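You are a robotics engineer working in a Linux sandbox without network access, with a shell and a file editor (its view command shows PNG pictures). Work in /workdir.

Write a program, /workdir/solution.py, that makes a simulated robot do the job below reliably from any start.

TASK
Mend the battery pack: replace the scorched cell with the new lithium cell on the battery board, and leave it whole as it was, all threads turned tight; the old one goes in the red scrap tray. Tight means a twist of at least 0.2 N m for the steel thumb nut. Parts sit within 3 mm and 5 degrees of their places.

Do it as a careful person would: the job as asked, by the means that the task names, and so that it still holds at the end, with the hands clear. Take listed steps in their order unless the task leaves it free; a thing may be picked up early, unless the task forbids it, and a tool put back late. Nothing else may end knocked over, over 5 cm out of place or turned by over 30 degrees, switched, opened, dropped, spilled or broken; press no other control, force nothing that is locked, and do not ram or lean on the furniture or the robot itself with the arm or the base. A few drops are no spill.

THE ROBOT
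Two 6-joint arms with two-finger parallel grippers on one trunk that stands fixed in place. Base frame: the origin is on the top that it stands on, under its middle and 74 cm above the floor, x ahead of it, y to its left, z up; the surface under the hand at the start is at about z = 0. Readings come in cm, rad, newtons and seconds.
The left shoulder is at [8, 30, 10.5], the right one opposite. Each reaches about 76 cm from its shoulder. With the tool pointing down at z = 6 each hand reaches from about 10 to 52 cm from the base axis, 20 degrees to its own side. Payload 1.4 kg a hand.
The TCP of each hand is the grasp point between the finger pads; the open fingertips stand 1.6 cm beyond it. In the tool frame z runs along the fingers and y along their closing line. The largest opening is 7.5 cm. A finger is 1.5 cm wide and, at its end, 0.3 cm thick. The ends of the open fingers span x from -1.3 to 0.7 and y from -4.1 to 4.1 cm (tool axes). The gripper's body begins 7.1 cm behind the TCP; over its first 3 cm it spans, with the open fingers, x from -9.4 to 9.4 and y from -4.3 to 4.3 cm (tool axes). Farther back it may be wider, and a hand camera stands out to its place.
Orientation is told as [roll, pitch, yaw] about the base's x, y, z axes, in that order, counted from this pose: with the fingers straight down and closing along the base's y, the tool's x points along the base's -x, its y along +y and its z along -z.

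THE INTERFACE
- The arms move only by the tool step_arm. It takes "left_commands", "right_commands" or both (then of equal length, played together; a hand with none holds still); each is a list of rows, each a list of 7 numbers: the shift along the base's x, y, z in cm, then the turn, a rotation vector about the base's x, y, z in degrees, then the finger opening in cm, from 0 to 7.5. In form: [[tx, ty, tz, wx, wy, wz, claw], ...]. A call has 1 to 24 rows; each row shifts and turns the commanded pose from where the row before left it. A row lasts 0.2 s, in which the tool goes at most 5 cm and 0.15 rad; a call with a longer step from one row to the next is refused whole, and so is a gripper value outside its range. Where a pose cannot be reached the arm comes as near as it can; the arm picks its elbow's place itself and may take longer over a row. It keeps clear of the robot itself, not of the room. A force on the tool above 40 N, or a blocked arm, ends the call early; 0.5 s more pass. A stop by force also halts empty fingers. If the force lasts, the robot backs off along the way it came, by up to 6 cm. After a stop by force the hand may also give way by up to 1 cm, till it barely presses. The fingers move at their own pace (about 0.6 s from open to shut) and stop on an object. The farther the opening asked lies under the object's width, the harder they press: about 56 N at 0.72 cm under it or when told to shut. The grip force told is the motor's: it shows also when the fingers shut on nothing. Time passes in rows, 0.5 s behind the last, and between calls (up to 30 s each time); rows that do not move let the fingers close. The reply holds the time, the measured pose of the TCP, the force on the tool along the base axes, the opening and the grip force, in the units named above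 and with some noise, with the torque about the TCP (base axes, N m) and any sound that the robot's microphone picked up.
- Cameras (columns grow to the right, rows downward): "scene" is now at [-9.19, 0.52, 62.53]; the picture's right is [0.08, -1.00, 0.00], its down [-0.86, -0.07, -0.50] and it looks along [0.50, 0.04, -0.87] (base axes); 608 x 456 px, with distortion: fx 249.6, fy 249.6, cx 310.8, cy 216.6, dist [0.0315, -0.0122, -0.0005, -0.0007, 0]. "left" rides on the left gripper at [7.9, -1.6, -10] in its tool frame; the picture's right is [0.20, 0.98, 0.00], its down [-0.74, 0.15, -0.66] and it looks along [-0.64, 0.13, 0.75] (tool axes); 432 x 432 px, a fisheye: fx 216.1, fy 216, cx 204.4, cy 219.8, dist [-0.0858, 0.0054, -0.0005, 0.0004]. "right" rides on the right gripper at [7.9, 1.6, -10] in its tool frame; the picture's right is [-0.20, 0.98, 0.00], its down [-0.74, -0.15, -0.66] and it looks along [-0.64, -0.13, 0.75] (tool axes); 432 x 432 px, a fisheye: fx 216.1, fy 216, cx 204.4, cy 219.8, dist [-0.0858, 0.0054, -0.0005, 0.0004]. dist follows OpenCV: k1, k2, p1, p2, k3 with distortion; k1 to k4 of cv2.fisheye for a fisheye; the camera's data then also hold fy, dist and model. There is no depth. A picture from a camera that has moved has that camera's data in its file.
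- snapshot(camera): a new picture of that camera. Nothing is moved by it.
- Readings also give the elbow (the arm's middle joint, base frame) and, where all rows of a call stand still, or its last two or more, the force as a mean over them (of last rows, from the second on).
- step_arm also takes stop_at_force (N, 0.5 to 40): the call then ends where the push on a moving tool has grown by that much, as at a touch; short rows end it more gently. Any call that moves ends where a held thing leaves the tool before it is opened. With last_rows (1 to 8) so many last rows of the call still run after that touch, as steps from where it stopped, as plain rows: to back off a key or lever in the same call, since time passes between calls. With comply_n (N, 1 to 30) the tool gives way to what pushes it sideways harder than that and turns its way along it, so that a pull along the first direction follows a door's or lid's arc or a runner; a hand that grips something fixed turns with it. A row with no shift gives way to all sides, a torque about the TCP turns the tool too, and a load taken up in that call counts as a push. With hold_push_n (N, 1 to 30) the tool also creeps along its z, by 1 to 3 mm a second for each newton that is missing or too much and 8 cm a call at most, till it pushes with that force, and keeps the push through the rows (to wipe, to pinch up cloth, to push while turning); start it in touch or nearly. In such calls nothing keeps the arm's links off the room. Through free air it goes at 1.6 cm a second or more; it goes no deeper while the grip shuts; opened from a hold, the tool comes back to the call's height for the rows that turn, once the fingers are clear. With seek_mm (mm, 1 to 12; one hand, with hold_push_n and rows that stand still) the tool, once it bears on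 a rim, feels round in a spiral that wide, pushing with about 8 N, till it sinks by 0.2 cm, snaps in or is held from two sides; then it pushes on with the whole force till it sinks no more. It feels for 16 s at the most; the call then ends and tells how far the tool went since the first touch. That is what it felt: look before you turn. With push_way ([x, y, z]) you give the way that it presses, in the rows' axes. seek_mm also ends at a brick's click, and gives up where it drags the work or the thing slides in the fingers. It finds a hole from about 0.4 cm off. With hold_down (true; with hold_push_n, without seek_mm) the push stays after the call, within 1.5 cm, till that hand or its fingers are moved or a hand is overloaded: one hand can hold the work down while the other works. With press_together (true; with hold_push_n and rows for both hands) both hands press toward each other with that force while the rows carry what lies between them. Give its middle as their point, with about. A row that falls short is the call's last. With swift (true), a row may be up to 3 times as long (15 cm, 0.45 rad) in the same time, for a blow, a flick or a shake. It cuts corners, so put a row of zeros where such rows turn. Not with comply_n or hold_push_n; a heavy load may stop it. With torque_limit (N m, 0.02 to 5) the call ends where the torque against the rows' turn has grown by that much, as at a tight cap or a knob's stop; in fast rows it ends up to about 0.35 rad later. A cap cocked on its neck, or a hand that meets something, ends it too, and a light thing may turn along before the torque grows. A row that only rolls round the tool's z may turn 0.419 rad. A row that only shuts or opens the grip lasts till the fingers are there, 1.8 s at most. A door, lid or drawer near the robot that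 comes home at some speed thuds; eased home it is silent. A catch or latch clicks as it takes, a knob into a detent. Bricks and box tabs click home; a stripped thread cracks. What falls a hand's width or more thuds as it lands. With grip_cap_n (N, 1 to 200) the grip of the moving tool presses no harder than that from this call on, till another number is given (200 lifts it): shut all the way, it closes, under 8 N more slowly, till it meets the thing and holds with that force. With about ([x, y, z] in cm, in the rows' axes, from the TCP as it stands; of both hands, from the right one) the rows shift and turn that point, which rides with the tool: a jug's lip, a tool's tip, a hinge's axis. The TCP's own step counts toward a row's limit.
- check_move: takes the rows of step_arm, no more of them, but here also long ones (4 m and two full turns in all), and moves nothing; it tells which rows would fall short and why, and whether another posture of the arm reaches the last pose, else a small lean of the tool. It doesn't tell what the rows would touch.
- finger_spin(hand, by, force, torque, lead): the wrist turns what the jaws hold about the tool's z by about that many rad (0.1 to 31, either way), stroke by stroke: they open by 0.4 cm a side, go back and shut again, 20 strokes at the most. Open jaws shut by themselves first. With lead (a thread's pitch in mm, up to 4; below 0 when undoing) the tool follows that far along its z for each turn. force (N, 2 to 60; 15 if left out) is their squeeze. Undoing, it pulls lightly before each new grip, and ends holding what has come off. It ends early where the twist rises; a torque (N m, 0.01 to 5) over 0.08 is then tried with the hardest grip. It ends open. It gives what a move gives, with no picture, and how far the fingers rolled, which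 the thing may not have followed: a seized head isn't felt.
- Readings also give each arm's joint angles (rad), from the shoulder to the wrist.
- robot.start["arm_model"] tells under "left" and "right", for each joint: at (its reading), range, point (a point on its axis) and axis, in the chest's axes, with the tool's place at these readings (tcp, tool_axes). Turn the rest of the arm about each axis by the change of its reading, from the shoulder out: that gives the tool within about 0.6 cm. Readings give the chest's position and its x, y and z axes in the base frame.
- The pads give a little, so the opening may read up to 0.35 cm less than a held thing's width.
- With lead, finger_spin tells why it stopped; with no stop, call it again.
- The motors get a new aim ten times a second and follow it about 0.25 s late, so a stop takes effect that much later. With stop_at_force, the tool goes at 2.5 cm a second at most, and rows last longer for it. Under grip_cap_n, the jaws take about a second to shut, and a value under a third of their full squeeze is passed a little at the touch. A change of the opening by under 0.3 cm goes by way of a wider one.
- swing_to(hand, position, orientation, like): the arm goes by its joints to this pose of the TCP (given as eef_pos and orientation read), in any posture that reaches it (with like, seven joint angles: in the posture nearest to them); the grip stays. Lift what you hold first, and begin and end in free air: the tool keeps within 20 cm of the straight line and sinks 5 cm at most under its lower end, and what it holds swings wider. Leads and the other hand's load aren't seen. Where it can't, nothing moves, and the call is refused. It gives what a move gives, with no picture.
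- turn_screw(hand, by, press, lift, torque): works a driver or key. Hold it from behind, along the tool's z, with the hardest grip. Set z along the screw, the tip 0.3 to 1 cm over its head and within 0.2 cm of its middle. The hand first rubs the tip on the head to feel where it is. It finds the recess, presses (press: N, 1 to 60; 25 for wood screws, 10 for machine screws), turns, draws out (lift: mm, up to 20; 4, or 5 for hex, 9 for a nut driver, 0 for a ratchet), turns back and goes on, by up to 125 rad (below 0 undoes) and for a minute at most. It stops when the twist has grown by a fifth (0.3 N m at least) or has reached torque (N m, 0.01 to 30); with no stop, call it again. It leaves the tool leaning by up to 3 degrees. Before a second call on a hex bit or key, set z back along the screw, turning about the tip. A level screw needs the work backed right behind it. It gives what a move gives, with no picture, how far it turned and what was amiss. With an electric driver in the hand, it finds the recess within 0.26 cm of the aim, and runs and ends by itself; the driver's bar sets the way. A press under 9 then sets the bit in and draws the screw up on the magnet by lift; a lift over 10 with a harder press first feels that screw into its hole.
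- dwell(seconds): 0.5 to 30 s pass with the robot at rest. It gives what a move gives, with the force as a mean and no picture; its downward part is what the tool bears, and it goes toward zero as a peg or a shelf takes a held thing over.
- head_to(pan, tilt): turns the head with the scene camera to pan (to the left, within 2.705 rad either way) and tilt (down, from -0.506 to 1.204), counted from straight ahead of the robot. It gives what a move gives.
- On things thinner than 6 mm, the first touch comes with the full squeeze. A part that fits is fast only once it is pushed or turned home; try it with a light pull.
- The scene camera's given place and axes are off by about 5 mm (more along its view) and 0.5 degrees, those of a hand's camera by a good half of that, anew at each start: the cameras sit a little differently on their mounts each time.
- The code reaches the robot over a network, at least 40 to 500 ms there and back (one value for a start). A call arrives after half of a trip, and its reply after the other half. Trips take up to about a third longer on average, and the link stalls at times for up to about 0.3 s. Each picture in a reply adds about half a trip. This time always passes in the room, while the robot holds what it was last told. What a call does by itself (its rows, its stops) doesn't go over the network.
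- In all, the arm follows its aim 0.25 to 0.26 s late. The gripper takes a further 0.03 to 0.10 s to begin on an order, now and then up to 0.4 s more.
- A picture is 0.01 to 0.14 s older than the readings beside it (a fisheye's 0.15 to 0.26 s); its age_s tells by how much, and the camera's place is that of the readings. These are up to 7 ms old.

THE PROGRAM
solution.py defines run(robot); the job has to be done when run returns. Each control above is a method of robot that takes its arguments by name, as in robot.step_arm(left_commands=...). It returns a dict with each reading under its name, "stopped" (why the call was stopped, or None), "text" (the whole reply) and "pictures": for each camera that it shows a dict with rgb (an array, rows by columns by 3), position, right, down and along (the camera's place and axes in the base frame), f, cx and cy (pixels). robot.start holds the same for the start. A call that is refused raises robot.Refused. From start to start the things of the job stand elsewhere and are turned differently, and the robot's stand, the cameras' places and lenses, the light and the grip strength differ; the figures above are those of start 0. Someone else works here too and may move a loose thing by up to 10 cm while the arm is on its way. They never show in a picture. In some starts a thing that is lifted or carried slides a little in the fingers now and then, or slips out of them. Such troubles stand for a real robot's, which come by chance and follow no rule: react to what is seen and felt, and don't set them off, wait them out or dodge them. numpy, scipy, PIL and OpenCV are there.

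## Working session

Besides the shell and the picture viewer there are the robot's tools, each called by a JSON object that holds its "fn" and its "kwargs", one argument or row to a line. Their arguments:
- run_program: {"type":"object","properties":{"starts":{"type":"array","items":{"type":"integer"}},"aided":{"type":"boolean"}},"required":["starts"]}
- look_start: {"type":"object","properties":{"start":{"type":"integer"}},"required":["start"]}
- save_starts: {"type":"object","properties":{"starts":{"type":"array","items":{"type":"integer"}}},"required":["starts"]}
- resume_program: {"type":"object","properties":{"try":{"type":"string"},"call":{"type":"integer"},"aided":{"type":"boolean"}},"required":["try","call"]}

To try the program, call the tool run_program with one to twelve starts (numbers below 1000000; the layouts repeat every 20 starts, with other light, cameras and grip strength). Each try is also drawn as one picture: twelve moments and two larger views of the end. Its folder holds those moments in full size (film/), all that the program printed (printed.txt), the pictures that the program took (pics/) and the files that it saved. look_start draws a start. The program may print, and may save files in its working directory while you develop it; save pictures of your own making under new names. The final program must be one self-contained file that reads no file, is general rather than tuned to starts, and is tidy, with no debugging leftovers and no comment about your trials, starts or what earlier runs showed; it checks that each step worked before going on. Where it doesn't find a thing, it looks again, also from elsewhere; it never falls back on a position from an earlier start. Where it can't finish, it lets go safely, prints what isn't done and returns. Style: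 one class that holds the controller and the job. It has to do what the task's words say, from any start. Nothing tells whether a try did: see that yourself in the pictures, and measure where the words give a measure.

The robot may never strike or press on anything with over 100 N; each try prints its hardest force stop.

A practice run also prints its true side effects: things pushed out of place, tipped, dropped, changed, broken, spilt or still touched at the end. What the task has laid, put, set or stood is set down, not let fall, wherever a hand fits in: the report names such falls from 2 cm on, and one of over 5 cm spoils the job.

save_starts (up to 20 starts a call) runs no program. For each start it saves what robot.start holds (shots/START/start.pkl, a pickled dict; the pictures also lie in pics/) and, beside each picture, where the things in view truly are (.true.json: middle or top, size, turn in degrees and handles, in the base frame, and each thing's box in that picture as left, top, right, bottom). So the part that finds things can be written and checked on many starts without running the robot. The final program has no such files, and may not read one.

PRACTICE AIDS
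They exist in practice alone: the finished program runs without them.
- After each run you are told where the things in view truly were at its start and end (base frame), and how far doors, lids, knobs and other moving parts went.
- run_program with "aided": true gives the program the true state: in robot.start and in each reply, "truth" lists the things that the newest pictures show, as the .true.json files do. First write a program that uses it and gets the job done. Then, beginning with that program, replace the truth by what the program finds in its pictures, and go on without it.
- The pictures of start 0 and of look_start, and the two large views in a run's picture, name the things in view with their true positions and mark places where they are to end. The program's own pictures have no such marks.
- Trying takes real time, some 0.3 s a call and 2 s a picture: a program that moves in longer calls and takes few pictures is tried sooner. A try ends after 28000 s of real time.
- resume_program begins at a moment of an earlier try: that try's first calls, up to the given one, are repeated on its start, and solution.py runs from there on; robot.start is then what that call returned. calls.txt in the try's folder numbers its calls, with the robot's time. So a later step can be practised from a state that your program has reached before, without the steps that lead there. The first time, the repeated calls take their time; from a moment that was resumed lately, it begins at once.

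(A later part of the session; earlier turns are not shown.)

```bash
cd /workdir; sed -n 800,1170p dev/sol.py
```

```text
            if n == tries or not want.any() or norm(hand.force) > 8:
                return off
            way, before = np.sign(want), hand.q
            lead = want + way * np.maximum(.8 * hand.play, way * lead)
            self.play(hand, [before + hand.sag + lead] * 2)
            lead -= hand.q - before

    # ---------------------------------------------------------------- finding things

    def columns(self, points, *but):
        """For each solid, taken as a column on the mat, how far the points lie beside it, and its top."""
        for frame, box in self.solids(*but):
            heights = apply(frame, lattice(*zip(*box)))[:, 2]
            local = apply(inv(frame), points * [1, 1, 0] + [0, 0, heights.mean()])
            level = abs(frame[2, :3]) < .7
            yield norm(np.maximum(0, np.maximum(box[0] - local, local - box[1])) * level, axis=-1), heights.max()

    def room(self, points, *but):
        """For each point the distance to the nearest thing."""
        return np.min([np.hypot(beside, np.maximum(0, points[..., 2] - top))
                       for beside, top in self.columns(points, *but)], 0)

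    def floor(self, places, thing):
        """The height on which a thing would rest at each place; nan where another thing is in its way."""
        away = [thing, *[hand.load for hand in self.hands], *[self.old] * (thing is self.tray)]
        on_mat = ((places > MAT[0]) & (places < MAT[1]))[:, :2].all(1)
        floor = np.max([MAT_TOP * on_mat] + [top * (beside < .3) for beside, top in self.columns(places, *away)], 0)
        if thing.kind is CELL and self.old is not None and self.old.seat is None and self.new.seat is None:
            floor[norm((places - (self.pack @ self.old.place)[:3, 3])[:, :2], axis=1) < .6] = SLOT_FLOOR
        for other in self.nuts:
            if other.T is not None and all(other is not one for one in away):
                floor[norm((places - other.T[:3, 3])[:, :2], axis=1) < 1.8] = np.nan
        return floor

    def rests(self, thing):
        """The ways in which a thing can rest on a level floor."""
        if thing.kind is CELL:
            return [np.eye(4)] + [spin(yaw) @ tilted(np.pi / 2) for yaw in ALL_YAWS]
        if thing.kind is NUT:
            sideways = [spin(yaw) @ tilted(tilt) for tilt in (np.pi / 2, .84) for yaw in ALL_YAWS[::2]]
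            return [np.eye(4), tilted(np.pi), *sideways]
        return [spin(yaw) for yaw in np.arange(0, np.pi, .13 if thing.kind is BAR else .26)]

    def likeness(self, view, thing, poses, strict=False):
        """How much the picture looks like the thing at each pose, from 0 to 1; if strict, hidden parts are left out."""
        score, eye = np.ones(len(poses)), inv(view.T)[:3, 3]
        if thing.kind is CELL:
            poses = faced(poses, eye)
        for marks, colour in marks_of(thing):
            hopeful = score > .15
            points = spread_over(poses[hopeful], marks)
            pixels = project(view.pic, apply(view.T, points))
            seen = sample(view.free, pixels) * (not strict or self.in_sight(points, eye, thing))
            score[hopeful] *= (sample(view.maps[colour], pixels) * seen).sum(1) / seen.sum(1).clip(.7 * len(marks))
        if thing.kind is NUT:
            score[score > .15] *= self.disc_likeness(view, poses[score > .15])
        return score * (score > .15)

    def disc_likeness(self, view, poses):
        """How clearly a nut stands out all round, and shows its dark hole, at each of these poses."""
        def tones(points, image=view.rgb):
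            return sample(image, project(view.pic, points @ np.swapaxes(T[:, :3, :3], 1, 2) + T[:, None, :3, 3]))

        T, up, angles = view.T @ poses, np.array([0, 0, 1.]), ALL_YAWS[::2, None]
        sight = unit(inv(T)[:, None, :3, 3])
        side = unit(np.cross(sight, [0, .01, 1]))
        ways = np.cos(angles) * side + np.sin(angles) * np.cross(sight, side)
        rim, face = NUT.half[0] * unit(ways * [1, 1, 0]), NUT.half[2] * up * np.sign(sight)
        inside = tones(.65 * rim + up * (NUT.waist + DISC / 2 * np.clip(2 * sight, -1, 1)))
        around = rim + .45 * ways + up * (NUT.waist + DISC / 2 * np.sign(ways))
        ring, hole = (tones(face + arc(radius, 0, ANY, 6)[:, :3]).mean(1) for radius in (.6, .1))
        uneven = 6 + norm(inside - inside.mean(1, keepdims=True), axis=2).mean(1)
        step, pit = np.sort(norm(tones(around) - inside, axis=2)).T[1:7], (ring - hole).sum(1).clip(0)
        alone = np.where(abs(poses[:, 2, 2]) < .8, tones(around, view.maps[-STEEL]).mean(1) ** 3, 1)
        return (step / (step + uneven)).mean(0) * (.5 + .7 * pit / (pit + uneven)) * alone

    def fit_thing(self, view, thing, T, spread, reaches):
        """Fits a thing's pose, starting from T; the spread counts along the board's axes."""
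        fit = self.align(view, lambda x: [view.T @ nudge(x, T[:3, 3]) @ T],
                         [lambda eye: self.thing_outline(thing, T, eye)], spread, reaches)
        fit.T = inv(view.T) @ fit.T
        return fit

    def guesses(self, view, thing, within, but):
        """The likeliest poses of a loose thing, each with its likeness."""
        kind = thing.kind
        places = lattice(*[np.arange(low - 8, high + 8, kind.step) for low, high in np.array(MAT).T[:2]], [0])
        if within:
            places = places[norm(places[:, :2] - thing.T[:2, 3], axis=1) < within]
        for p in but:
            places = places[norm(places[:, :2] - p[:2], axis=1) > 2]
        places[:, 2] = self.floor(places, thing)
        places = places[places[:, 2] <= (MAT_TOP if kind is TRAY else STUD_TOP)]
        poses = []
        for rest in self.rests(thing):
            some = np.tile(rest, (len(places), 1, 1))
            some[:, :3, 3] = places + [0, 0, height(kind, rest)]
            poses.append(some[np.argsort(-self.likeness(view, thing, some))[:150]])
        poses = np.vstack(poses)
        scores, guesses = self.likeness(view, thing, poses, strict=True), [(.5, thing.T)] * bool(within)
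        while len(guesses) < 10 and (scores > .3).any():
            T = poses[scores.argmax()]
            guesses.append((scores.max(), T))
            scores[(norm(poses[:, :3, 3] - T[:3, 3], axis=1) < 2) & (poses[:, :3, 2] @ T[:3, 2] > .8)] = 0
        return guesses

    def find(self, view, thing, within=None, least=1.15, but=()):
        """Looks for a loose thing on and around the mat, or within some cm of its last place, and keeps its pose."""
        best, merit = None, least
        for score, T in self.guesses(view, thing, within, but):
            size = view.pic['f'] / norm(apply(view.T, T[:3, 3]))
            for reaches in ((.6, .3), (.25, .25)):
                fit = self.fit_thing(view, thing, T, [.5, .5, 0, 0, 0, .15], [*np.ceil(size * np.array(reaches)), 1.5])
                if fit.good >= 15 and 2 * fit.share > least and score + fit.share > merit:
                    best, merit = fit.T, score + fit.share
        if best is not None:
            turned = thing.T is not None and not thing.kind.round and best[:3, 1] @ thing.T[:3, 1] < 0
            thing.T = best @ spin(np.pi * turned)
        return best is not None

    def scene_view(self):
        pic = self.robot.snapshot(camera='scene')['pictures']['scene']
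        view = self.make_view(pic, inv(camera_pose(pic)) @ self.board)
        view.T = self.locate(view, view.T, [1, 1, 1, .015, .015, .02], (5, 3, 2, 1.5), (0, 0, 0)).T
        return view

    def find_pack(self):
        """Looks whether the pack has been moved, and where to."""
        self.make_way(None)
        view, steps = self.scene_view(), np.arange(-12, 12.1, .75)
        packs = np.array([shift(x, y) @ self.pack @ spin(yaw) for x, y, yaw in lattice(steps, steps, steps[::2] / 15)])
        best = packs[self.blue_score(view, view.T @ packs, box_outline(PLATE, None, -BLUE, .8)).argmax()]
        fits = [self.align(view, lambda x: [view.T @ T @ nudge(x)], [self.pack_outline], [.5, .5, 0, 0, 0, .05],
                           (3, 2, 1.5)) for T in (self.pack, best)]
        if fits[1].good > 1.3 * fits[0].good or fits[0].share > .5:
            self.pack = inv(view.T) @ max(fits, key=lambda fit: fit.good).T
        for hand in self.hands:
            self.carry(hand)

    def glance_at(self, p, *but):
        """A view of the point p from a free hand that has it in sight, or None."""
        for lean, hand in [(lean, hand) for lean in (.2, .5) for hand in self.by_distance(p) if hand.load is None]:
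            poses = [self.raised(hand, tool_pose(p + [0, 0, 7], yaw, lean)) for yaw in ALL_YAWS]
            poses = [T for T in poses if self.in_sight(p[None], (T @ inv(hand.mount))[:3, 3], *but)[0]]
            tool = self.choose(hand, poses, 7.5) if poses else None
            if tool is not None:
                self.travel(hand, tool, claw=7.5)
                return self.look(hand)
        return None

    def glances(self):
        """Views of the board: from the head, then from the hands around the pack and all over the mat."""
        self.make_way(None)
        yield self.scene_view()
        for x, y in ((-4, -4), (4, -4), (4, 5), (-4, 5), (-6, 20), (8, 20), (-6, -20), (8, -20), (3, 33), (3, -33)):
            view = self.glance_at(np.array([x, y, 3.]))
            if view is not None:
                yield view

    def seek(self, thing):
        """Looks for a loose thing till a second view, if it can be one from close by, agrees with the first."""
        unproven, refuted = [], []
        for view in self.glances():
            if self.find(view, thing, but=refuted):
                p = thing.T[:3, 3]
                closer = self.glance_at(p, thing)
                if self.find(closer, thing, 2.) if closer else any(norm(p - other) < 1 for other in unproven):
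                    return
                (refuted if closer else unproven).append(p)
            thing.T = None
        raise RuntimeError(f'the {thing.name} is not to be seen')

    def still_there(self, view, thing):
        """Measures a loose thing's pose anew; returns False if it should be in sight and is not."""
        T = view.T @ thing.T
        pixels = project(view.pic, apply(T, self.thing_outline(thing, thing.T, inv(T)[:3, 3])[:, :3]))
        return self.find(view, thing, 1.5, .9) or (sample(view.free, pixels) > .9).sum() < 25

    def shows(self, view, cell, heights, colour):
        """How much of a colour the near side of a cell shows at these heights; nan where it is hidden."""
        eye = inv(view.T)[:3, 3]
        points = apply(faced(cell.T, eye), lattice([CELL.half[0]], [0], heights))
        pixels = project(view.pic, apply(view.T, points))
        seen = self.in_sight(points, eye, cell) & (sample(view.free, pixels) > .9)
        return sample(view.maps[colour], pixels)[seen].mean() if seen.sum() > 1 else np.nan

    def find_scorched(self):
        """Finds the one cell in the pack whose wrapper has lost its green."""
        for view in self.glances():
            green = np.array([self.shows(view, cell, np.linspace(-1.5, 1.5, 7), GREEN) for cell in self.cells])
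            if (green < .25).sum() == 1 and (green > .5).sum() == len(green) - 1:
                self.old = self.cells[green.argmin()]
                self.old.name, self.old.colour, self.new.place = 'scorched cell', ANY, self.old.place
                return
        raise RuntimeError('no single cell looks scorched')

    def check_hold(self, hand, view):
        """Measures where the load lies in the fingers, in case it has slid; returns whether that worked."""
        def grip(x, drop):
            return shift(*-(drop + x[6]) * view.tool[2, :3]) @ nudge(x, TIP - [0, 0, .5]) @ hand.grip

        thing, T = hand.load, view.tool @ hand.grip
        girth = .03 * thing.kind.round    # a round thing looks a little thinner than it is
        drops = np.arange(0, thing.kind.depth, .7)
        trials = [(0, [.02, .03, .02, .005, .003, .005, .03], (2, 1.5)),
                  *[(drop, [.08, .05, .08, .015, .08, .015, .5], (9, 6, 4, 2, 1.5)) for drop in drops]]
        same, *others = (
            self.align(view, lambda x: [hand.mount @ grip(x, drop) @ np.diag([1 + x[7], 1 + x[7], 1, 1])],
                       [lambda eye: self.thing_outline(thing, T, eye)], [*spread, girth], reaches)
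            for drop, spread, reaches in trials)
        drop, slid = max(zip(drops, others), key=lambda pair: pair[1].share)
        if slid.share > max(.55, same.share + .15) and slid.good > 15:
            hand.grip = grip(slid.x, drop)
            self.carry(hand)
        return max(same.share, slid.share) > .45

    # ---------------------------------------------------------------- moving things

    def bulk(self, hand):
        """Points on the gripper and its load, in the tool frame."""
        if hand.load is None:
            return hull(hand.claw)
        return np.vstack([hull(hand.width), apply(hand.grip, corners(hand.load.kind, 2.))])

    def raised(self, hand, T):
        """The tool's pose T, lifted till gripper and load clear everything."""
        return shift(z=max(0, CLEAR - apply(T, self.bulk(hand))[:, 2].min())) @ T

    def route(self, hand, goal):
        """Poses from over the hand's place to over the goal. A load stays low, so that it cannot fall far."""
        start = self.where(hand)
        if hand.load is None:
            return [self.raised(hand, start), self.raised(hand, goal)]
        poses = np.array([start] + [self.model(hand, q)[0] for q in self.path(hand, goal, 2.5, hand.q)])
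        points, places = spread_over(poses, self.bulk(hand)), poses[:, :3, 3]
        ground = np.max([top * (beside < 2.5) for beside, top in self.columns(points, hand.load)], 0)
        rises = (ground.clip(MAT_TOP + 1.2) + 1.8 - points[..., 2]).max(1)
        rises[[0, -1]] = rises[[0, -1]].clip(0)
        heights = (places[:, 2] + rises - 1.5 * norm(places[:, None, :2] - places[:, :2], axis=2)).max(1)
        return [pose(T, [*T[:2, 3], z]) for T, z in zip(poses, heights)]

    def travel(self, hand, goal, claw=None):
        """Goes to the goal at a height that clears everything, with the other hand out of the way."""
        self.make_way(hand)
        hand.away = True
        above, *onward = self.route(hand, goal)
        if above[2, 3] > self.where(hand)[2, 3] + .3:
            self.move(hand, above, pace=1.5, still=0)
        self.move(hand, *onward, goal, claw=claw)

    def rise(self, hand):
        self.move(hand, self.route(hand, self.where(hand))[0], pace=1.5)

    def make_way(self, hand):
        for other in self.hands:
            if other is not hand:
                self.go_home(other)

    def go_home(self, hand):
        if hand.away:
            home = self.raised(hand, self.model(hand, hand.zero)[0])
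            self.move(hand, *self.route(hand, home))
            hand.away = False

    def by_distance(self, *points):
        return sorted(self.hands, key=lambda hand: max(norm(self.offset(hand, p)) for p in points))

    def choose(self, hand, poses, width, *but, room=0.):
        """Of these poses of the tool, the one in reach that leaves most room around the gripper."""
        points, options = hull(width), []
        tools = spread_over(np.array(poses), points)
        for T, free, heights in zip(poses, self.room(tools, *but), tools[..., 2] - MAT_TOP):
            if free.min() >= room and np.minimum(free, heights)[points[:, 2] < -1].min() > .5:
                roll = yaw_of(T) - self.bearing(hand, T[:3, 3])
                options.append((-min(2.5, free.min()) - .4 * np.cos(roll), T))
        for _, T in sorted(options, key=lambda option: option[0]):
            if self.reaches(hand, T) and self.reaches(hand, shift(z=3) @ T):
                self.make_way(hand)
                if self.passes(hand, T):
                    return T
        return None

    def placings(self, kind, grip, T, yaws):
        """The poses of the tool that bring a thing with this grip to T; for a round thing one at each yaw."""
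        tool = T @ inv(grip)
        return [nudge([0, 0, 0, 0, 0, yaw - yaw_of(tool)], T[:3, 3]) @ tool for yaw in yaws] if kind.round else [tool]

    def grasp_at(self, kind, T, yaw, lean):
        """The tool's pose for gripping a thing at T."""
        if not toppled(kind, T):
            return tool_pose(T[:3, 3] + [0, 0, height(kind, T) - kind.depth], yaw, lean) @ shift(*-TIP)
        tool = tool_pose(apply(T, [0, 0, kind.waist]), yaw, lean) @ shift(*-PAD)
        lowest = apply(tool, [TIP - [.8, 0, 0], TIP + [.8, 0, 0]])[:, 2].min()
        return shift(z=max(0, T[2, 3] - height(kind, T) + .15 - lowest)) @ tool

    def yaws(self, thing):
        """The yaws of the tool at which a thing can be gripped."""
        if lies(thing.kind, thing.T):
            return np.arctan2(thing.T[1, 2], thing.T[0, 2]) + np.array([0, np.pi])
        if thing.kind.round and thing.seat is None:
            return ALL_YAWS
        return yaw_of(thing.T if thing.seat is None else self.pack) + ACROSS

    def pick(self, hand, thing, grasp):
        """Grips a thing from above and lifts it."""
        kind, width = thing.kind, 2 * thing.kind.half[0]
        yaw, over = yaw_of(grasp), shift(z=min(2 * height(kind, thing.T), 2.4 if kind is NUT else kind.depth) + 1.2)
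        self.travel(hand, self.raised(hand, over @ grasp), claw=width + 2.4)
        for near in (False, True):
            if near:
                self.move(hand, over @ grasp)
            view = self.look(hand)
            if thing.seat is not None and not view.shows_pack:
                raise RuntimeError('the pack is not where it was')
            if thing.seat is None and not self.still_there(view, thing):
                thing.T = None
                raise RuntimeError(f'the {thing.name} is not where it was')
            yaw = max(self.yaws(thing), key=lambda other: np.cos(other - yaw))
            grasp = self.grasp_at(kind, thing.T, yaw, lean_of(grasp))
        self.move(hand, grasp, pace=.7, still=3)
        self.trim(hand, TIP, apply(grasp, TIP), .07, 4)
        if not (self.shut(hand, width, 40) and self.lift(hand, thing)):
            self.rest(hand, width + 2.4)
            raise RuntimeError(f'the {thing.name} could not be lifted')

    def shut(self, hand, width, force):
        self.rest(hand, 0., 2, grip_cap_n=force)
        return abs(hand.width - width) < .35

    def lift(self, hand, thing):
        """Notes how the thing lies in the fingers and raises it straight up."""
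        view = self.look(hand, touching=True)
        if thing.seat is None:
            middle = view.tool @ shift(*apply(inv(view.tool), thing.T[:3, 3]) * [1, 0, 1])
            fit = self.fit_thing(view, thing, pose(thing.T, [*middle[:2, 3], thing.T[2, 3]]), [.3, .3, 0, 0, 0, .05],
                                 (6, 3, 2, 1.5))
            if fit.share > .5:
                thing.T = fit.T
        if thing.kind.round and not lies(thing.kind, thing.T):
            thing.T = thing.T @ spin(yaw_of(inv(thing.T) @ view.tool))
        start, seat = self.where(hand), thing.seat
        hand.load, thing.seat = thing, None
        hand.grip = hand.first_grip = inv(view.tool) @ thing.T
        self.move(hand, shift(z=2.) @ start, pace=.4, push=0)
        if seat is not None and not (self.where(hand)[2, 3] > start[2, 3] + 1.2 and self.look(hand, True).shows_pack):
            self.move(hand, start, pace=.4, push=0)
            hand.load, thing.seat = None, seat
            return False
        self.rise(hand)
        self.check_hold(hand, self.look(hand))
        return True

    def free_spot(self, hand, taker):
        """A pose of the hand's load on a free part of the mat, where the taker reaches it well; upright if it can be."""
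        thing, kind = hand.load, hand.load.kind
        places = lattice(np.arange(MAT[0][0] + 3, MAT[1][0] - 2, 1.5), np.arange(MAT[0][1] + 3, MAT[1][1] - 2, 1.5), [0])
        stretch = np.max([abs(norm(self.offset(arm, places), axis=1) - 28) - 5 for arm in (hand, taker)], 0).clip(0)
        for angle in kind.tilts if kind.round else np.linspace(0, np.pi, 5):
            options = []
            for rest in map(tilted if kind.round else spin, {angle, -angle}):
                rest = shift(z=MAT_TOP + height(kind, rest)) @ rest
                points = places[:, None] + apply(rest, corners(kind, 2.))
                inside = ((points > np.add(MAT[0], 2)) & (points < np.add(MAT[1], -2)))[..., :2].all((1, 2))
                room = self.room(points, thing).min(1)
                cost = .4 * stretch + .1 * norm(places, axis=1) - np.minimum(room, 4.5)
                options += [(cost[i], shift(*places[i]) @ rest) for i in np.flatnonzero(inside & (room > 2))]
            for _, T in sorted(options, key=lambda option: option[0])[:120]:
                tool = self.choose(hand, self.placings(kind, hand.grip, T, ALL_YAWS), 5., thing, room=1.5)
                if tool is not None:
                    return tool @ hand.grip
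        raise RuntimeError(f'there is no free place for the {thing.name}')
```

```bash
cd /workdir; sed -n 1170,1531p dev/sol.py
```

```text
        raise RuntimeError(f'there is no free place for the {thing.name}')

    def set_down(self, hand, T):
        """Sets the load down at pose T, lets go and rises."""
        self.travel(hand, shift(z=2) @ T @ inv(hand.grip))
        self.check_hold(hand, self.look(hand))
        self.move(hand, shift(z=-.35) @ T @ inv(hand.grip), pace=.5, still=3, push=0)
        self.let_go(hand, T)

    def let_go(self, hand, T):
        thing, hand.load = hand.load, None
        self.rest(hand, 2 * thing.kind.half[0] + 2)
        thing.T = T
        self.move(hand, shift(z=3.5) @ self.where(hand), pace=1.)

    def park(self, hand, taker=None):
        thing = hand.load
        self.set_down(hand, self.free_spot(hand, taker or hand))
        if not self.still_there(self.look(hand), thing):
            self.seek(thing)

    def empty_hands(self):
        for hand in self.hands:
            if hand.load is not None:
                self.park(hand)

    def plan(self, hand, thing, T, yaws):
        """A grasp of the thing with which the hand can bring it to T at one of the yaws (or just lift it), or None."""
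        kind, claw, around = thing.kind, 2 * thing.kind.half[0] + 2.4, self.yaws(thing)
        if T is not None and abs(T[2, 2] - thing.T[2, 2]) > .2:
            return None
        groups = [[(yaw, lean) for yaw in around] for lean in kind.leans + SPARE_LEANS * (T is None)]
        if T is None and lies(kind, thing.T):
            groups[:0] = [[one] for one in zip(around, RIGHTING_LEANS)]
        elif T is None and toppled(kind, thing.T):
            groups[:0] = [[(yaw, lean) for yaw in around] for lean in RIGHTING_LEANS]
        for group in groups if kind.round else [[one] for group in groups for one in group]:
            grasp = self.choose(hand, [self.grasp_at(kind, thing.T, *one) for one in group], claw, thing)
            if grasp is not None and (T is None or self.choose(
                    hand, self.placings(kind, inv(grasp) @ thing.T, T, yaws), claw, thing) is not None):
                return grasp
        return None

    def fetch(self, thing, T=None, yaws=ALL_YAWS, takers=None):
        """Picks a thing up with a hand that can bring it to T, if need be by way of the mat; returns that hand."""
        self.empty_hands()
        for _ in range(6):
            if thing.T is None:
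                self.seek(thing)
            ends = [P[:3, 3] for P in (thing.T, T) if P is not None]
            options = [(hand, T) for hand in takers or self.by_distance(*ends)]
            for hand, goal in options + [(hand, None) for hand in self.by_distance(ends[0])]:
                grasp = self.plan(hand, thing, goal, yaws)
                if grasp is not None:
                    break
            else:
                break
            self.pick(hand, thing, grasp)
            if goal is T:
                return hand
            self.park(hand, (takers or self.by_distance(ends[-1]))[0])
        raise RuntimeError(f'the {thing.name} is out of reach')

    # ---------------------------------------------------------------- fitting things into the pack

    def line_up(self, hand, seat, yaw, fine=True):
        """Brings the load to a pose over the pack, going by what the hand's camera sees of both."""
        kind = hand.load.kind
        foot = [0, 0, -kind.half[2]]
        for _ in range(6):
            view = self.look(hand)
            self.check_hold(hand, view)
            slid = gap(hand.grip, hand.first_grip)
            if norm(slid[:3]) > .6 * kind.depth or norm(slid[3:]) > kind.skew:
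                raise RuntimeError(f'the {hand.load.name} has slid in the fingers')
            T = self.pack @ seat
            tool = self.placings(kind, hand.grip, T, [yaw])[0]
            off, tilt = apply(T, foot) - apply(hand.load.T, foot), norm(gap(tool, self.where(hand))[3:5])
            if not view.shows_pack:
                self.move(hand, shift(z=1.) @ self.where(hand), pace=.5)
            elif norm(off[:2]) < .5 and -.6 < off[2] < .25 and tilt < .035:
                if fine:
                    self.trim(hand, apply(hand.grip, foot), apply(T, foot), yaw=None if kind.round else yaw_of(tool))
                return
            else:
                if off[2] > -.8:
                    self.move(hand, shift(z=1.) @ tool, pace=.5)
                self.move(hand, tool, pace=.6, still=3)
        raise RuntimeError(f'the {hand.load.name} cannot be lined up with its place')

    def above_place(self, hand):
        """How far the load is above its place."""
        self.carry(hand)
        return hand.load.T[2, 3] - hand.load.place[2, 3]

    def insert(self, thing, depth):
        """Fetches a thing and lowers it into its place, which it enters depth cm higher up."""
        hand = self.fetch(thing, self.pack @ thing.place, ACROSS)
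        kind = thing.kind
        tool = self.choose(hand, self.placings(kind, hand.grip, self.pack @ thing.place, ACROSS), 4., thing)
        if tool is None:
            raise RuntimeError(f'the place of the {thing.name} is out of reach')
        self.travel(hand, self.raised(hand, tool))
        if kind is CELL:
            self.line_up(hand, shift(z=POST_TOP - SLOT_FLOOR + .8) @ thing.place, yaw_of(tool), fine=False)
        for x, y in AROUND:
            self.line_up(hand, shift(.12 * x, .12 * y, depth + .4) @ thing.place, yaw_of(tool))
            start = self.where(hand)
            self.move(hand, shift(z=-1.1) @ start, pace=.2, still=3, push=0)
            if self.above_place(hand) < depth - .3:
                self.move(hand, shift(z=-.3 - self.above_place(hand)) @ self.where(hand), pace=.25, push=0)
                self.press(hand, 6)
                if self.above_place(hand) < .25:
                    self.let_go(hand, self.pack @ thing.place)
                    thing.seat = thing.place
                    return
            self.move(hand, shift(z=1.) @ start, pace=.4, still=0)
        raise RuntimeError(f'the {thing.name} does not go into its place')

    # ---------------------------------------------------------------- the nuts

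    def spin_pose(self, p, yaw, pivot=TIP):
        return tool_pose(p, yaw, SPIN_LEAN) @ shift(*-pivot)

    def tips_on(self, nut):
        return apply(self.pack @ nut.place, [0, 0, max(-.2, THREAD_PITCH * min(nut.turns, THREAD_TURNS) - .55)])

    def spin_range(self, hand, nut):
        """The yaws between which the wrist can turn the fingers about a nut."""
        p, ends = self.tips_on(nut), []
        for way in (-1, 1):
            yaws = self.bearing(hand, p) + way * np.arange(STROKE / 2, .5, -.1)
            ends.append(next((yaw for yaw in yaws if self.reaches(hand, self.spin_pose(p, yaw + .05 * way))), yaws[-1]))
        return ends

    def yaw(self, hand, near):
        return near + wrapped(yaw_of(self.where(hand)) - near)

    def sweep(self, hand, p, start, end, pivot=TIP, drift=(0, 0, 0), pace=.145, **options):
        """Turns the fingers about the upright through p, with shoulder and elbow at rest."""
        path, q, z = [], hand.q, apply(self.where(hand), pivot)[2]
        n = int(np.ceil(abs(end - start) / pace + .5))
        for s in (np.arange(n) + .5) / (n - .5):
            goal = self.spin_pose([*p[:2], z] + s * np.array(drift), start + s * (end - start), pivot)
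            q = self.solve(hand, goal, q, wrist=True)
            path.append(q)
        return self.follow(hand, path, **options)

    def surround(self, hand, nut, yaw):
        """Brings the open fingers to both sides of a nut on its stud."""
        for _ in range(5):
            if not self.look(hand).shows_pack:
                self.move(hand, shift(z=1.8) @ self.where(hand), pace=1.)
                continue
            tips = self.tips_on(nut)
            goal, off = self.spin_pose(tips, yaw), tips - apply(self.where(hand), TIP)
            if norm(off[:2]) < .7 and abs(off[2]) < .6 and norm(gap(goal, self.where(hand))[3:5]) < .035:
                left = self.trim(hand, TIP, tips, .07, 4)
                if norm(left[:2]) < .3 and abs(left[2]) < .3:
                    return
            if off[2] > -1.:
                self.move(hand, shift(z=1.8) @ self.where(hand), pace=1.)
            if norm(off[:2]) > .4:
                self.move(hand, shift(z=1.8) @ goal)
            self.move(hand, goal, pace=.6, still=3)
        raise RuntimeError(f'the fingers do not settle around the {nut.name}')

    def grip_nut(self, hand, nut, yaw, force):
        """Lets go, winds the wrist back to yaw and grips the nut anew."""
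        for _ in range(3):
            if hand.claw < NUT_CLAW:
                self.rest(hand, NUT_CLAW)
                self.sweep(hand, self.tips_on(nut), self.yaw(hand, self.bearing(hand, nut.T[:3, 3])), yaw, still=2)
            self.surround(hand, nut, yaw)
            if self.shut(hand, 2 * NUT.half[0], force):
                return
        if hand.width < 1:
            nut.seat = nut.T = None
        raise RuntimeError(f'the {nut.name} cannot be gripped')

    def stroke(self, hand, nut, end, push=0, still=0, **options):
        """Turns the gripped nut, eases the pack back toward its place and counts the turns."""
        tool, p = self.where(hand), nut.T[:3, 3]
        pivot = apply(inv(tool), [*p[:2], apply(tool, TIP)[2]]) * [1, 0, 1]
        drift = np.clip(.5 * (apply(self.pack_place, nut.place[:3, 3]) - p), -.25, .25) * [1, 1, 0]
        start = self.yaw(hand, self.bearing(hand, p))
        done = self.sweep(hand, apply(tool, pivot), start, end, pivot, drift * abs(end - start) / STROKE,
                          still=still, push=push, **options)
        self.set_turns(nut, nut.turns + (self.yaw(hand, self.bearing(hand, p)) - start) / (2 * np.pi))
        return done

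    def set_turns(self, nut, turns):
        nut.turns = turns
        nut.seat = shift(z=THREAD_PITCH * np.clip(turns, 0, THREAD_TURNS)) @ nut.place
        nut.T = self.pack @ nut.seat

    def unscrew(self, nut):
        """Turns a nut off its stud and lifts it. The fingers let go only while the thread still holds it."""
        hand = self.by_distance(self.tips_on(nut))[0]
        low, high = self.spin_range(hand, nut)
        self.travel(hand, shift(z=2) @ self.spin_pose(self.tips_on(nut), low), claw=NUT_CLAW)
        last_grip = THREAD_TURNS - .25
        while nut.turns < THREAD_TURNS + 3:
            last = nut.turns > last_grip - .1
            self.grip_nut(hand, nut, low, 200 if nut.turns < .3 else 25)
            if not self.stroke(hand, nut, high if last else min(high, low + (last_grip - nut.turns) * 2 * np.pi)):
                raise RuntimeError(f'the {nut.name} does not turn')
            if last:
                self.rest(hand, rows=2)
                if self.lift(hand, nut):
                    return hand
        raise RuntimeError(f'the {nut.name} does not come off')

    def start_thread(self, hand, nut):
        """Sets the held nut on its stud and turns it till the thread holds it against a pull."""
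        low, high = self.spin_range(hand, nut)
        over = shift(z=STUD_TOP - BAR_TOP + .35) @ nut.place
        self.travel(hand, self.raised(hand, self.placings(NUT, hand.grip, self.pack @ over, [high])[0]))
        for x, y in AROUND[:4]:
            self.line_up(hand, shift(.12 * x, .12 * y) @ over, high)
            self.move(hand, shift(z=-.7) @ self.where(hand), pace=.2, push=0)
            self.press(hand, 4)
            self.set_turns(nut, THREAD_TURNS)
            self.stroke(hand, nut, low, push=4)
            self.rest(hand, rows=2)
            if self.press(hand, -6) < .6 or hand.force[2] < -5:
                self.rest(hand, rows=2)
                hand.load = None
                return
            nut.seat = None
            self.travel(hand, self.raised(hand, self.placings(NUT, hand.grip, self.pack @ over, [high])[0]))
        raise RuntimeError(f'the thread does not take the {nut.name}')

    def screw_on(self, nut):
        """Runs a nut down its stud and turns it tight."""
        hand = self.by_distance(self.tips_on(nut))[0]
        low, high = self.spin_range(hand, nut)
        if nut.seat is None:
            self.start_thread(self.fetch(nut, self.pack @ nut.place, [(low + high) / 2], [hand]), nut)
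        else:
            self.travel(hand, shift(z=2) @ self.spin_pose(self.tips_on(nut), high), claw=NUT_CLAW)
        for _ in range(20):
            self.grip_nut(hand, nut, high, 25)
            near = nut.turns < 1
            runs = self.stroke(hand, nut, low, push=6 * near, pace=.08 if near else .145, torque_limit=.15)
            snug = not runs or self.twist(hand) > .16
            self.rest(hand)
            if snug and nut.turns < 1 and self.tighten(hand, nut, (low + high) / 2 + .3):
                self.set_turns(nut, 0)
                return self.rise(hand)
        raise RuntimeError(f'the {nut.name} does not get tight')

    def twist(self, hand):
        return -hand.moment @ hand.command[:3, 2]

    def tighten(self, hand, nut, yaw):
        """Bears down on a nut and turns it in small steps; returns whether it came to the twist of a tight one."""
        self.grip_nut(hand, nut, yaw, 200)
        self.press(hand, HOLD_DOWN)
        for end in self.yaw(hand, yaw) - .05 * np.arange(1, 17):
            self.stroke(hand, nut, end, push=HOLD_DOWN, still=3)
            twist = self.twist(hand)
            if twist > TWIST:
                break
        self.stroke(hand, nut, end + .015, still=1)
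        self.play(hand, [hand.aim], NUT_CLAW)
        return twist > TWIST

    # ---------------------------------------------------------------- the job

    def warm_up(self):
        self.board = self.find_board(self.robot.start['pictures']['scene'])
        view = self.scene_view()
        self.find(view, self.tray)
        self.find(view, self.new)
        for hand in self.hands:
            for x, y in ((-2, 14), (-4, 18), (0, 10)):
                p = np.array([x, y * hand.side, 16.])
                self.travel(hand, tool_pose(p, self.bearing(hand, p) / 2, .2), claw=7.5)
                if self.calibrate(hand):
                    break
            else:
                raise RuntimeError(f'the {hand.name} camera does not make out the board')
        self.pack_place = self.pack
        for thing in (self.new, self.tray):
            if thing.T is None:
                self.seek(thing)

    def in_tray(self):
        """The pose of the scorched cell in the middle of the tray, upright or on its side as it is now."""
        rest = tilted(-np.sign(self.old.T[2, 0]) * np.pi / 2 * lies(CELL, self.old.T))
        return shift(*self.tray.T[:2, 3], TRAY_FLOOR + height(CELL, rest)) @ rest

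    def scrapped(self):
        return (abs(apply(inv(self.tray.T), self.old.T[:3, 3])) < [3.5, 5, 2.6]).all()

    def scrap(self):
        """Sets the scorched cell down in the tray."""
        cell = self.old
        self.empty_hands()
        for thing in (self.tray, cell):
            if thing.T is None:
                self.seek(thing)
        if self.scrapped():
            return
        hand = self.fetch(cell, self.in_tray())
        for _ in range(4):
            planned = self.tray.T
            tool = self.choose(hand, self.placings(CELL, hand.grip, self.in_tray(), ALL_YAWS), 4., cell)
            if tool is None:
                raise RuntimeError('the tray is out of reach')
            self.travel(hand, self.raised(hand, tool))
            view = self.look(hand)
            self.check_hold(hand, view)
            if not (self.find(view, self.tray) or self.still_there(view, self.tray)):
                self.seek(self.tray)
            if norm(gap(self.tray.T, planned)[:3]) < 1.:
                self.set_down(hand, tool @ hand.grip)
                if not self.still_there(self.look(hand), cell):
                    self.seek(cell)
                if self.scrapped():
                    return
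                raise RuntimeError('the scorched cell is not in the tray')
        raise RuntimeError('the tray does not stay in one place')

    def take_off(self, thing):
        """Takes a nut or the bar off the pack and lays it on the mat."""
        self.empty_hands()
        if thing.T is None:
            self.seek(thing)
        if thing.T[2, 3] > 5:
            self.park(self.unscrew(thing) if thing.kind is NUT and thing.seat is not None else self.fetch(thing))

    def back_off(self):
        """Opens the fingers that carry nothing and takes the hands away."""
        for hand in self.hands:
            if hand.load is None and hand.claw < 1:
                self.rest(hand)
                self.rest(hand, min(7.5, hand.width + 1.6))
            if hand.away:
                self.rise(hand)
        self.make_way(None)

    def attempt(self, step, *things):
        """Does a step, and begins it anew after a trouble."""
        for left in range(5, -1, -1):
            try:
                return step(*things)
            except RuntimeError:
                if not left:
                    raise
                self.back_off()
                self.find_pack()

    def mend(self):
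        steps = [(self.warm_up,), (self.find_scorched,), *[(self.take_off, thing) for thing in (*self.nuts, self.bar)],
                 (self.scrap,), (self.insert, self.new, SLOT_RIM - SLOT_FLOOR), (self.insert, self.bar, STUD_TOP - POST_TOP),
                 *[(self.screw_on, nut) for nut in self.nuts]]
        for step in steps:
            self.attempt(*step)
        for hand in self.hands:
            self.go_home(hand)
```

```bash
cd /workdir; cat dev/dev.py; cat dev/stub_full.py; echo ------; cat dev/stub_sab.py; echo -----; cat dev/ed.py; cat sum.sh ctx.sh; ls runs | tail -5
```

```text
import sys,pickle,time,os,traceback,numpy as np,cv2
sys.path.insert(0,'/workdir/dev')
np.set_printoptions(suppress=True,linewidth=250,precision=2)
LOG=[sys.stdout]
def log(*a): print(*a,file=LOG[0],flush=True)
def draw(M,view,fits,scale=2):
    im=view.pic['rgb'][:,:,::-1]; im=(255*(im/255.)**.7).astype(np.uint8)
    im=cv2.resize(im,None,fx=scale,fy=scale,interpolation=cv2.INTER_CUBIC)
    P=lambda u:tuple(np.round((u+.5)*scale-.5).astype(int).tolist())
    for f in fits:
        rows,(hit,across,found,seen)=f.dbg; at=M.project(view.pic,rows[:,:3]); e=((at-hit)*across).sum(1)
        for u in at[seen]: cv2.circle(im,P(u),1,(0,255,255),-1)
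        for u,x in zip(hit[found],e[found]): cv2.circle(im,P(u),1,(0,255,0) if abs(x)<.8 else (0,0,255),-1)
    if view.pic['model']=='fisheye': im=im[::-1,::-1]
    return np.ascontiguousarray(im)
class Spy:
    def __init__(s,robot):
        s.r=robot; s.start=robot.start; s.Refused=robot.Refused; s.n=0; s.last=robot.start; s.truth=robot.start.get('truth'); s.t0=time.time(); s.tn=0
    def __getattr__(s,name):
        def f(**k):
            r=getattr(s.r,name)(**k); s.n+=1
            if r.get('truth'): s.truth=r['truth']; s.tn=s.n
            if 'clock' in r and 'left_eef_pos' in r: s.last=r
            known=('clock','left_','right_','chest','head pan','taken')
            extra=[l for l in r['text'].split('\n') if not l.startswith(known) and 'joints allow' not in l and not l.startswith(('hardest press','stops so far','stopped in'))]
            opts={a:b for a,b in k.items() if 'commands' not in a}
            if name=='check_move':
                if 'every row' not in r['text']: log('   check_move',r['text'][:110])
            elif name not in('step_arm','snapshot','dwell') or (set(opts)-{'grip_cap_n','camera','seconds','torque_limit'}) or extra or r['stopped']:
                h=k.get('hand') or ('left' if 'left_commands' in k else 'right')
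                log('   #%d %s %s | %s | %s | w %s g %s F %s M %s t %s'%(s.n,name,opts,r['stopped'],' / '.join(extra),r.get(h+'_gripper_width'),r.get(h+'_grip_force'),r.get(h+'_contact_force'),r.get(h+'_moment'),r.get('clock')))
            return r
        return f
def fmt(M,T):
    R=T[:3,:3]@M.TOOL_DOWN
    return '%s tilt %s yaw %.1f'%(T[:3,3],np.degrees(R[:2,2]).round(1),np.degrees(M.yaw_of(T)))
def fmto(T):
    R=T[:3,:3]
    return '%s tilt %s%s yaw %.1f'%(T[:3,3],np.degrees(R[:2,2]).round(1),'' if R[2,2]>0 else ' FLIP',np.degrees(np.arctan2(R[1,0],R[0,0])))
def wrap(M):
    class D(M.PackMender):
        pics=True
        def __init__(s,robot):
            s.k=0; s.views=[]; s.fits=[]; s.moves=[]
            super().__init__(Spy(robot))
            t=[t for t in robot.start.get('truth') or [] if t['name']=='battery board']
            s.H=np.r_[np.subtract(t[0]['centre'][:2],[3,0]),0] if t else None
        def truth_of(s,thing,T):
            key={'new cell':'lithium cell','cell':'cell','scorched cell':'scorched','scrap tray':'red scrap','contact bar':'contact bar'}.get(thing.name,'nut')
            ts=[t for t in s.robot.truth or [] if key in t['name']]
            if not ts or s.H is None: return ''
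            t=min(ts,key=lambda t:M.norm(np.array(t['centre'])-s.H-T[:3,3]))
            return 'ERR %s true yaw %s tilt %s'%(T[:3,3]-(np.array(t['centre'])-s.H),(t['yaw']+180)%180-90,t['tilt'])
        def find_edges(s,view,outline,reach,free):
            r=super().find_edges(view,outline,reach,free); s.edges=(outline,r); return r
        def align(s,view,*a,**k):
            f=super().align(view,*a,**k); f.dbg=s.edges; s.fits.append(f); return f
        def pic(s,name,view,fits):
            s.k+=1
            if s.pics: cv2.imwrite('d%03d_%s.jpg'%(s.k,name),draw(M,view,fits),[cv2.IMWRITE_JPEG_QUALITY,88])
        def look(s,hand,*a,**k):
            s.fits=[]; guess=s.where(hand); view=super().look(hand,*a,**k)
            fit=([f for f in s.fits if f.T is view.T] or [max(s.fits,key=lambda f:f.good)])[0]
            s.pic('look',view,[fit]); T=M.inv(fit.T)@hand.mount; g=M.gap(T,guess)
            log(' look',s.k,hand.name[0],fit.good,round(fit.share,2),'%d/%d'%fit.each[1],'LOST' if not view.located else '' if view.shows_pack else 'nopack','d',fit.doubt[:3].max().round(2),'off',g[:3],np.degrees(g[3:]).round(1),'pack',s.pack[:2,3],np.degrees(M.yaw_of(s.pack)).round(1),'TCP',fmt(M,T),'w',hand.width,'#',s.robot.n,'t',s.robot.last['clock'])
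            s.views.append(dict(k=s.k,pic=view.pic,T=view.T,located=view.located,pack=s.pack,hand=hand.name,mount=hand.mount,width=hand.width,q=hand.q,truth=s.robot.truth,n=s.robot.n,grip=hand.grip,load=getattr(hand.load,'name',None),things=[(t.name,t.T,None if t.seat is None else t.seat.copy()) for t in s.things],H=s.H))
            return view
        def scene_view(s):
            view=super().scene_view(); s.pic('scene',view,s.fits[-1:])
            s.views.append(dict(k=s.k,pic=view.pic,T=view.T,pack=s.pack,hand=None,truth=s.robot.truth,n=s.robot.n,things=[(t.name,t.T,None if t.seat is None else t.seat.copy()) for t in s.things],H=s.H))
            return view
        def calibrate(s,hand):
            r=super().calibrate(hand); f=s.fits[-1]; log('  fingers',r,f.good,round(f.share,2),f.x[:3]); return r
        def find(s,view,thing,*a,**k):
            s.fits=[]; r=super().find(view,thing,*a,**k); s.pic('find',view,sorted(s.fits,key=lambda f:f.share)[-1:])
            log('   find',s.k,thing.name,r,[(int(f.good),round(float(f.share),2)) for f in s.fits][:5],*([fmto(thing.T),s.truth_of(thing,thing.T)] if r else [])); return r
        def check_hold(s,hand,view,*a,**k):
            s.fits=[]; old=hand.grip; r=super().check_hold(hand,view,*a,**k)
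            fit=s.fits[0] if hand.grip is old else max(s.fits[1:],key=lambda f:f.share); s.pic('hold',view,[fit]); g=M.gap(hand.grip,old); T=view.tool@hand.grip
            log('   hold',s.k,hand.load.name,r,[(int(f.good),round(float(f.share),2)) for f in s.fits][:6],'d',g[:3],np.degrees(g[3:]).round(1),fmto(T),s.truth_of(hand.load,T)); return r
        def play(s,hand,aims,claw=None,**o):
            q0=hand.q
            try: return super().play(hand,aims,claw,**o)
            finally: s.moves.append(dict(n=s.robot.n,hand=hand.name,q0=q0,aims=np.array(aims),q=hand.q,F=hand.force,M=hand.moment,sag=hand.sag,play=hand.play,caller=sys._getframe(1).f_code.co_name,J=s.chain(hand,hand.q)[1]))
        def trim(s,hand,point,goal,*a,**k):
            n=s.robot.n; off0=goal-M.apply(s.where(hand),point); r=super().trim(hand,point,goal,*a,**k); log('   trim',off0,'->',r,'in',s.robot.n-n); return r
        def press(s,hand,force):
            r=super().press(hand,force); log('   press',force,round(r,2),'F',hand.force,'#',s.robot.n); return r
        def above_place(s,hand):
            r=super().above_place(hand); T=hand.load.T; log('   above',round(r,2),'xy',(M.inv(s.pack@hand.load.place)@T)[:2,3],'F',hand.force,'#',s.robot.n); return r
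        def stroke(s,hand,nut,end,*a,**k):
            r=super().stroke(hand,nut,end,*a,**k); log('   stroke',r,'turns %.2f'%nut.turns,'F',hand.force,'M',hand.moment,'w',hand.width,'g',hand.squeeze,'#',s.robot.n); return r
        def attempt(s,step,*a):
            name=step.__name__+''.join('_'+t.name.replace(' ','') for t in a if hasattr(t,'name'))
            def st(*a):
                log('STEP',name,'#',s.robot.n,'t',s.robot.last['clock'])
                try: return step(*a)
                except RuntimeError as e:
                    log('TROUBLE',name,repr(e),'#',s.robot.n,'t',s.robot.last['clock']); s.tn=getattr(s,'tn',0)+1; s.dump('t%d'%s.tn)
                    if s.tn>getattr(s,'most',6): raise KeyError('too many troubles')
                    raise
            r=super().attempt(st,*a); s.dump(name); s.save(True); return r
        def tighten(s,hand,nut,*a):
            t=nut.turns; r=super().tighten(hand,nut,*a); log('TIGHT',r,'turns %.2f %.2f'%(t,nut.turns)); return r
        def tr(s,*names):
            for t in s.robot.truth or []:
                if any(n in t['name'] for n in names): log('      truth',t['name'],np.array(t['centre'])-s.H,t['yaw'],t['tilt'])
        def save(s,quiet=False):
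            if quiet: return
            pickle.dump(s.views,open('views.pkl','wb')); pickle.dump(s.moves,open('moves.pkl','wb')); log('real time',round(time.time()-s.robot.t0),'cpu',round(time.process_time()),'sim',s.robot.last['clock'])
        def dump(s,name):
            d={k:v for k,v in s.__dict__.items() if k not in('robot','views','fits','edges','moves')}
            d['kinds']=(M.NUT,M.CELL,M.BAR,M.TRAY)
            pickle.dump(d,open('state_%s.pkl'%name,'wb')); log('STATE',name,'at call',s.robot.n)
        @classmethod
        def load(cls,robot,path,live=True):
            s=cls.__new__(cls); s.__dict__.update(pickle.load(open(path,'rb'))); s.robot=Spy(robot); s.views=[]; s.fits=[]; s.moves=[]
            for t in s.things: t.kind=[n for o,n in zip(s.kinds,(M.NUT,M.CELL,M.BAR,M.TRAY)) if o is t.kind][0]
            for h in s.hands:
                if not hasattr(h,'sag'): h.sag,h.play=np.zeros(6),M.PLAY.copy()
            s.tray.name='scrap tray'
            if not hasattr(s,'old'): s.old=None
            for t in s.things:
                if not hasattr(t,'colour'): t.colour=t.kind.colour
            if not hasattr(s.bar,'place'):
                s.bar.place=M.shift(z=9.2)
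                for n,y in zip(s.nuts,(-6.8,6.8)): n.place=M.shift(0,y,10.4)
                for n,y in zip(s.cells,M.SLOT_Y): n.place=M.shift(0,y,5.45)
            if live: s.take(robot.start)
            return s
    return D
def main(robot,M,go,state=None):
    LOG[0]=open('log.txt','w'); D=wrap(M)
    c=D.load(robot,state) if state else D(robot)
    try: go(c)
    except Exception as e: log(traceback.format_exc()); print('EXC',repr(e)[:150])
    finally: c.save()
import sys,os; sys.path.insert(0,'/workdir/dev')
import sol as M
from sol import *
from dev import *
def run(robot): main(robot,M,go)
def go(c): c.mend()
------
import sys,os; sys.path.insert(0,'/workdir/dev')
import sol as M
from sol import *
from dev import *
KEY={'new cell':'lithium cell','scorched cell':'scorched','scrap tray':'red scrap','contact bar':'contact bar'}
def run(robot): main(robot,M,go)
def true(c,thing):
    others=[o.T[:3,3] for o in c.things if o is not thing and o.kind is thing.kind and o.T is not None]
    ts=[(np.array(t['centre'])-c.H,t['tilt'],t['yaw']) for t in c.robot.truth if KEY.get(thing.name,'nut') in t['name']]
    ts=[t for t in ts if all(norm(t[0]-o)>1.5 for o in others)]
    return ts[0] if ts else None
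def oracle(c,thing,t):
    p,tilt=t[:2]; thing.T=shift(*p); view=c.glance_at(p,thing)
    if view is None: return False
    fits=[c.fit_thing(view,thing,shift(*p)@spin(y)@tilted(np.radians(tilt)),[.2,.2,0,0,0,.15],(4,3,1.5)) for y in ALL_YAWS]
    f=max(fits,key=lambda f:f.share); thing.T=f.T; log('ORACLE',fmto(f.T),f.share); return True
def drop(c,hand,rng,over_pack):
    thing=hand.load
    for _ in range(30):
        if over_pack: p=np.array([rng.uniform(-3,3),hand.side*rng.uniform(2,10),0]); lean=lean_of(c.where(hand))
        else: p=np.array([rng.uniform(-6,8),hand.side*rng.uniform(14,18) if hand.side>0 else -rng.uniform(13,30),0]); lean=rng.choice([-1.1,1.2]) if thing.kind is NUT else rng.choice([-.7,.9])
        poses=[tool_pose(p,yaw,lean) for yaw in ALL_YAWS]
        poses=[shift(z=(11.5 if over_pack else 3)-apply(T,c.bulk(hand))[:,2].min())@T for T in poses]
        if not over_pack and c.room(apply(poses[0]@hand.grip,corners(thing.kind)),thing).min()<2: continue
        tool=c.choose(hand,poses,5.,thing,room=1.)
        if tool is not None: break
    else: raise KeyError('no drop pose')
    c.travel(hand,tool); T=c.where(hand)@hand.grip; hand.load=None; thing.T=None
    c.rest(hand,6.,6); c.rise(hand); c.make_way(None); c.scene_view(); t=true(c,thing)
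    log('DROP',thing.name,'pack' if over_pack else 'mat',fmto(T),'->',t)
    return t
def go(c):
    n=int(os.getcwd().split('start')[-1]) if 'start' in os.getcwd() else int(c.robot.start['left_eef_pos'][0]*1000)
    rng=np.random.default_rng(n); c.most=12
    c.attempt(c.warm_up); c.attempt(c.find_scorched)
    if n%4==3: thing,yaws,takers=c.new,ACROSS,None
    else:
        thing=c.nuts[int(n%4==2)]; c.attempt(c.take_off,thing); takers=[c.by_distance(c.tips_on(thing))[0]]
        yaws=[np.mean(c.spin_range(takers[0],thing))]
    def get(thing): return c.fetch(thing,c.pack@thing.place,yaws,takers)
    for i in range(7):
        hand=c.attempt(get,thing); t=true(c,thing); log('HELD',t,fmto(c.where(hand)@hand.grip),'t',c.robot.last['clock'])
        if c.robot.last['clock']>800: break
        t=drop(c,hand,rng,i%3==1)
        try: c.seek(thing)
        except RuntimeError: pass
        t=true(c,thing) or t
        ok=thing.T is not None and t is not None and norm(thing.T[:3,3]-t[0])<.6 and abs(np.degrees(np.arccos(np.clip(thing.T[2,2],-1,1)))-t[1])<20
        log('SEEK','OK' if ok else 'BAD',None if thing.T is None else fmto(thing.T),t,'t',c.robot.last['clock'])
        if not ok and (t is None or not oracle(c,thing,t)): break
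-----
class Ed:
    def __init__(s,f='/workdir/dev/sol.py'): s.f=f; s.s=open(f).read()
    def rep(s,a,b,n=1):
        assert s.s.count(a)==n,(s.s.count(a),a)
        s.s=s.s.replace(a,b)
    def between(s,a,b,new):
        i=s.s.index(a); j=s.s.index(b,i) if b else len(s.s); s.s=s.s[:i]+new+s.s[j:]
    def __enter__(s): return s
    def __exit__(s,t,*a):
        if t is None: compile(s.s,s.f,'exec'); open(s.f,'w').write(s.s)
#!/bin/bash
# sum.sh NNN : short summary of each start of a run
for d in /workdir/runs/$1_start*; do
python3 - $d <<'P'
import sys,re
d=sys.argv[1]
try: L=open(d+'/log.txt').read().split('\n')
except Exception: print(d,'no log'); sys.exit()
out=[];step=''
cnt={}
for l in L:
    if l.startswith('STEP'): step=l.split()[1]
    if l.startswith('TROUBLE'): out.append('\n    '+re.sub(r'RuntimeError','',l[8:])[:130])
    if l.startswith('TIGHT'): out.append(l[6:])
    if 'LOST' in l: cnt['lost']=cnt.get('lost',0)+1
    if l.startswith('   hold') and 'False' in l: cnt['nohold']=cnt.get('nohold',0)+1
    if l.startswith('   above') and step.startswith('insert'): cnt[step[7:10]]=cnt.get(step[7:10],-2)+1
    if l.startswith('   press 4'): cnt[step[9:13]]=cnt.get(step[9:13],0)+1
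    if re.match(r'\w+Error',l): out.append('\n    END '+l[:100])
    if l.startswith('real time'): out.append(l)
print(d.split('/')[-1],cnt,' | '.join(out))
P
done
#!/bin/bash
# ctx.sh run pattern nth before after
python3 - "$@" <<'P'
import sys,re
run,pat,n,b,a=sys.argv[1],sys.argv[2],int(sys.argv[3]),int(sys.argv[4]),int(sys.argv[5])
L=open('/workdir/runs/%s/log.txt'%run).read().split('\n')
i=[k for k,l in enumerate(L) if re.search(pat,l)][n]
for l in L[max(0,i-b):i+a+1]:
    if l.startswith('STATE'): continue
    l=re.sub(r' d 0\.\d+ off \[.*?\] \[.*?\] pack',' pack',l); l=re.sub(r' true yaw \S+','',l); l=l.replace('; the commanded pose is now the measured one','').replace('step_arm ','').replace(' hand)',')')
    l=re.sub(r'\[ +','[',l); l=re.sub(r' +\]',']',l); l=re.sub(r'(?<=\S) +',' ',l); l=re.sub(r'(?<![\d])0\.(?=\d)','.',l)
    print(l[:200])
P
027_start47
027_start48
027_start49
027_start50
027_start53
```

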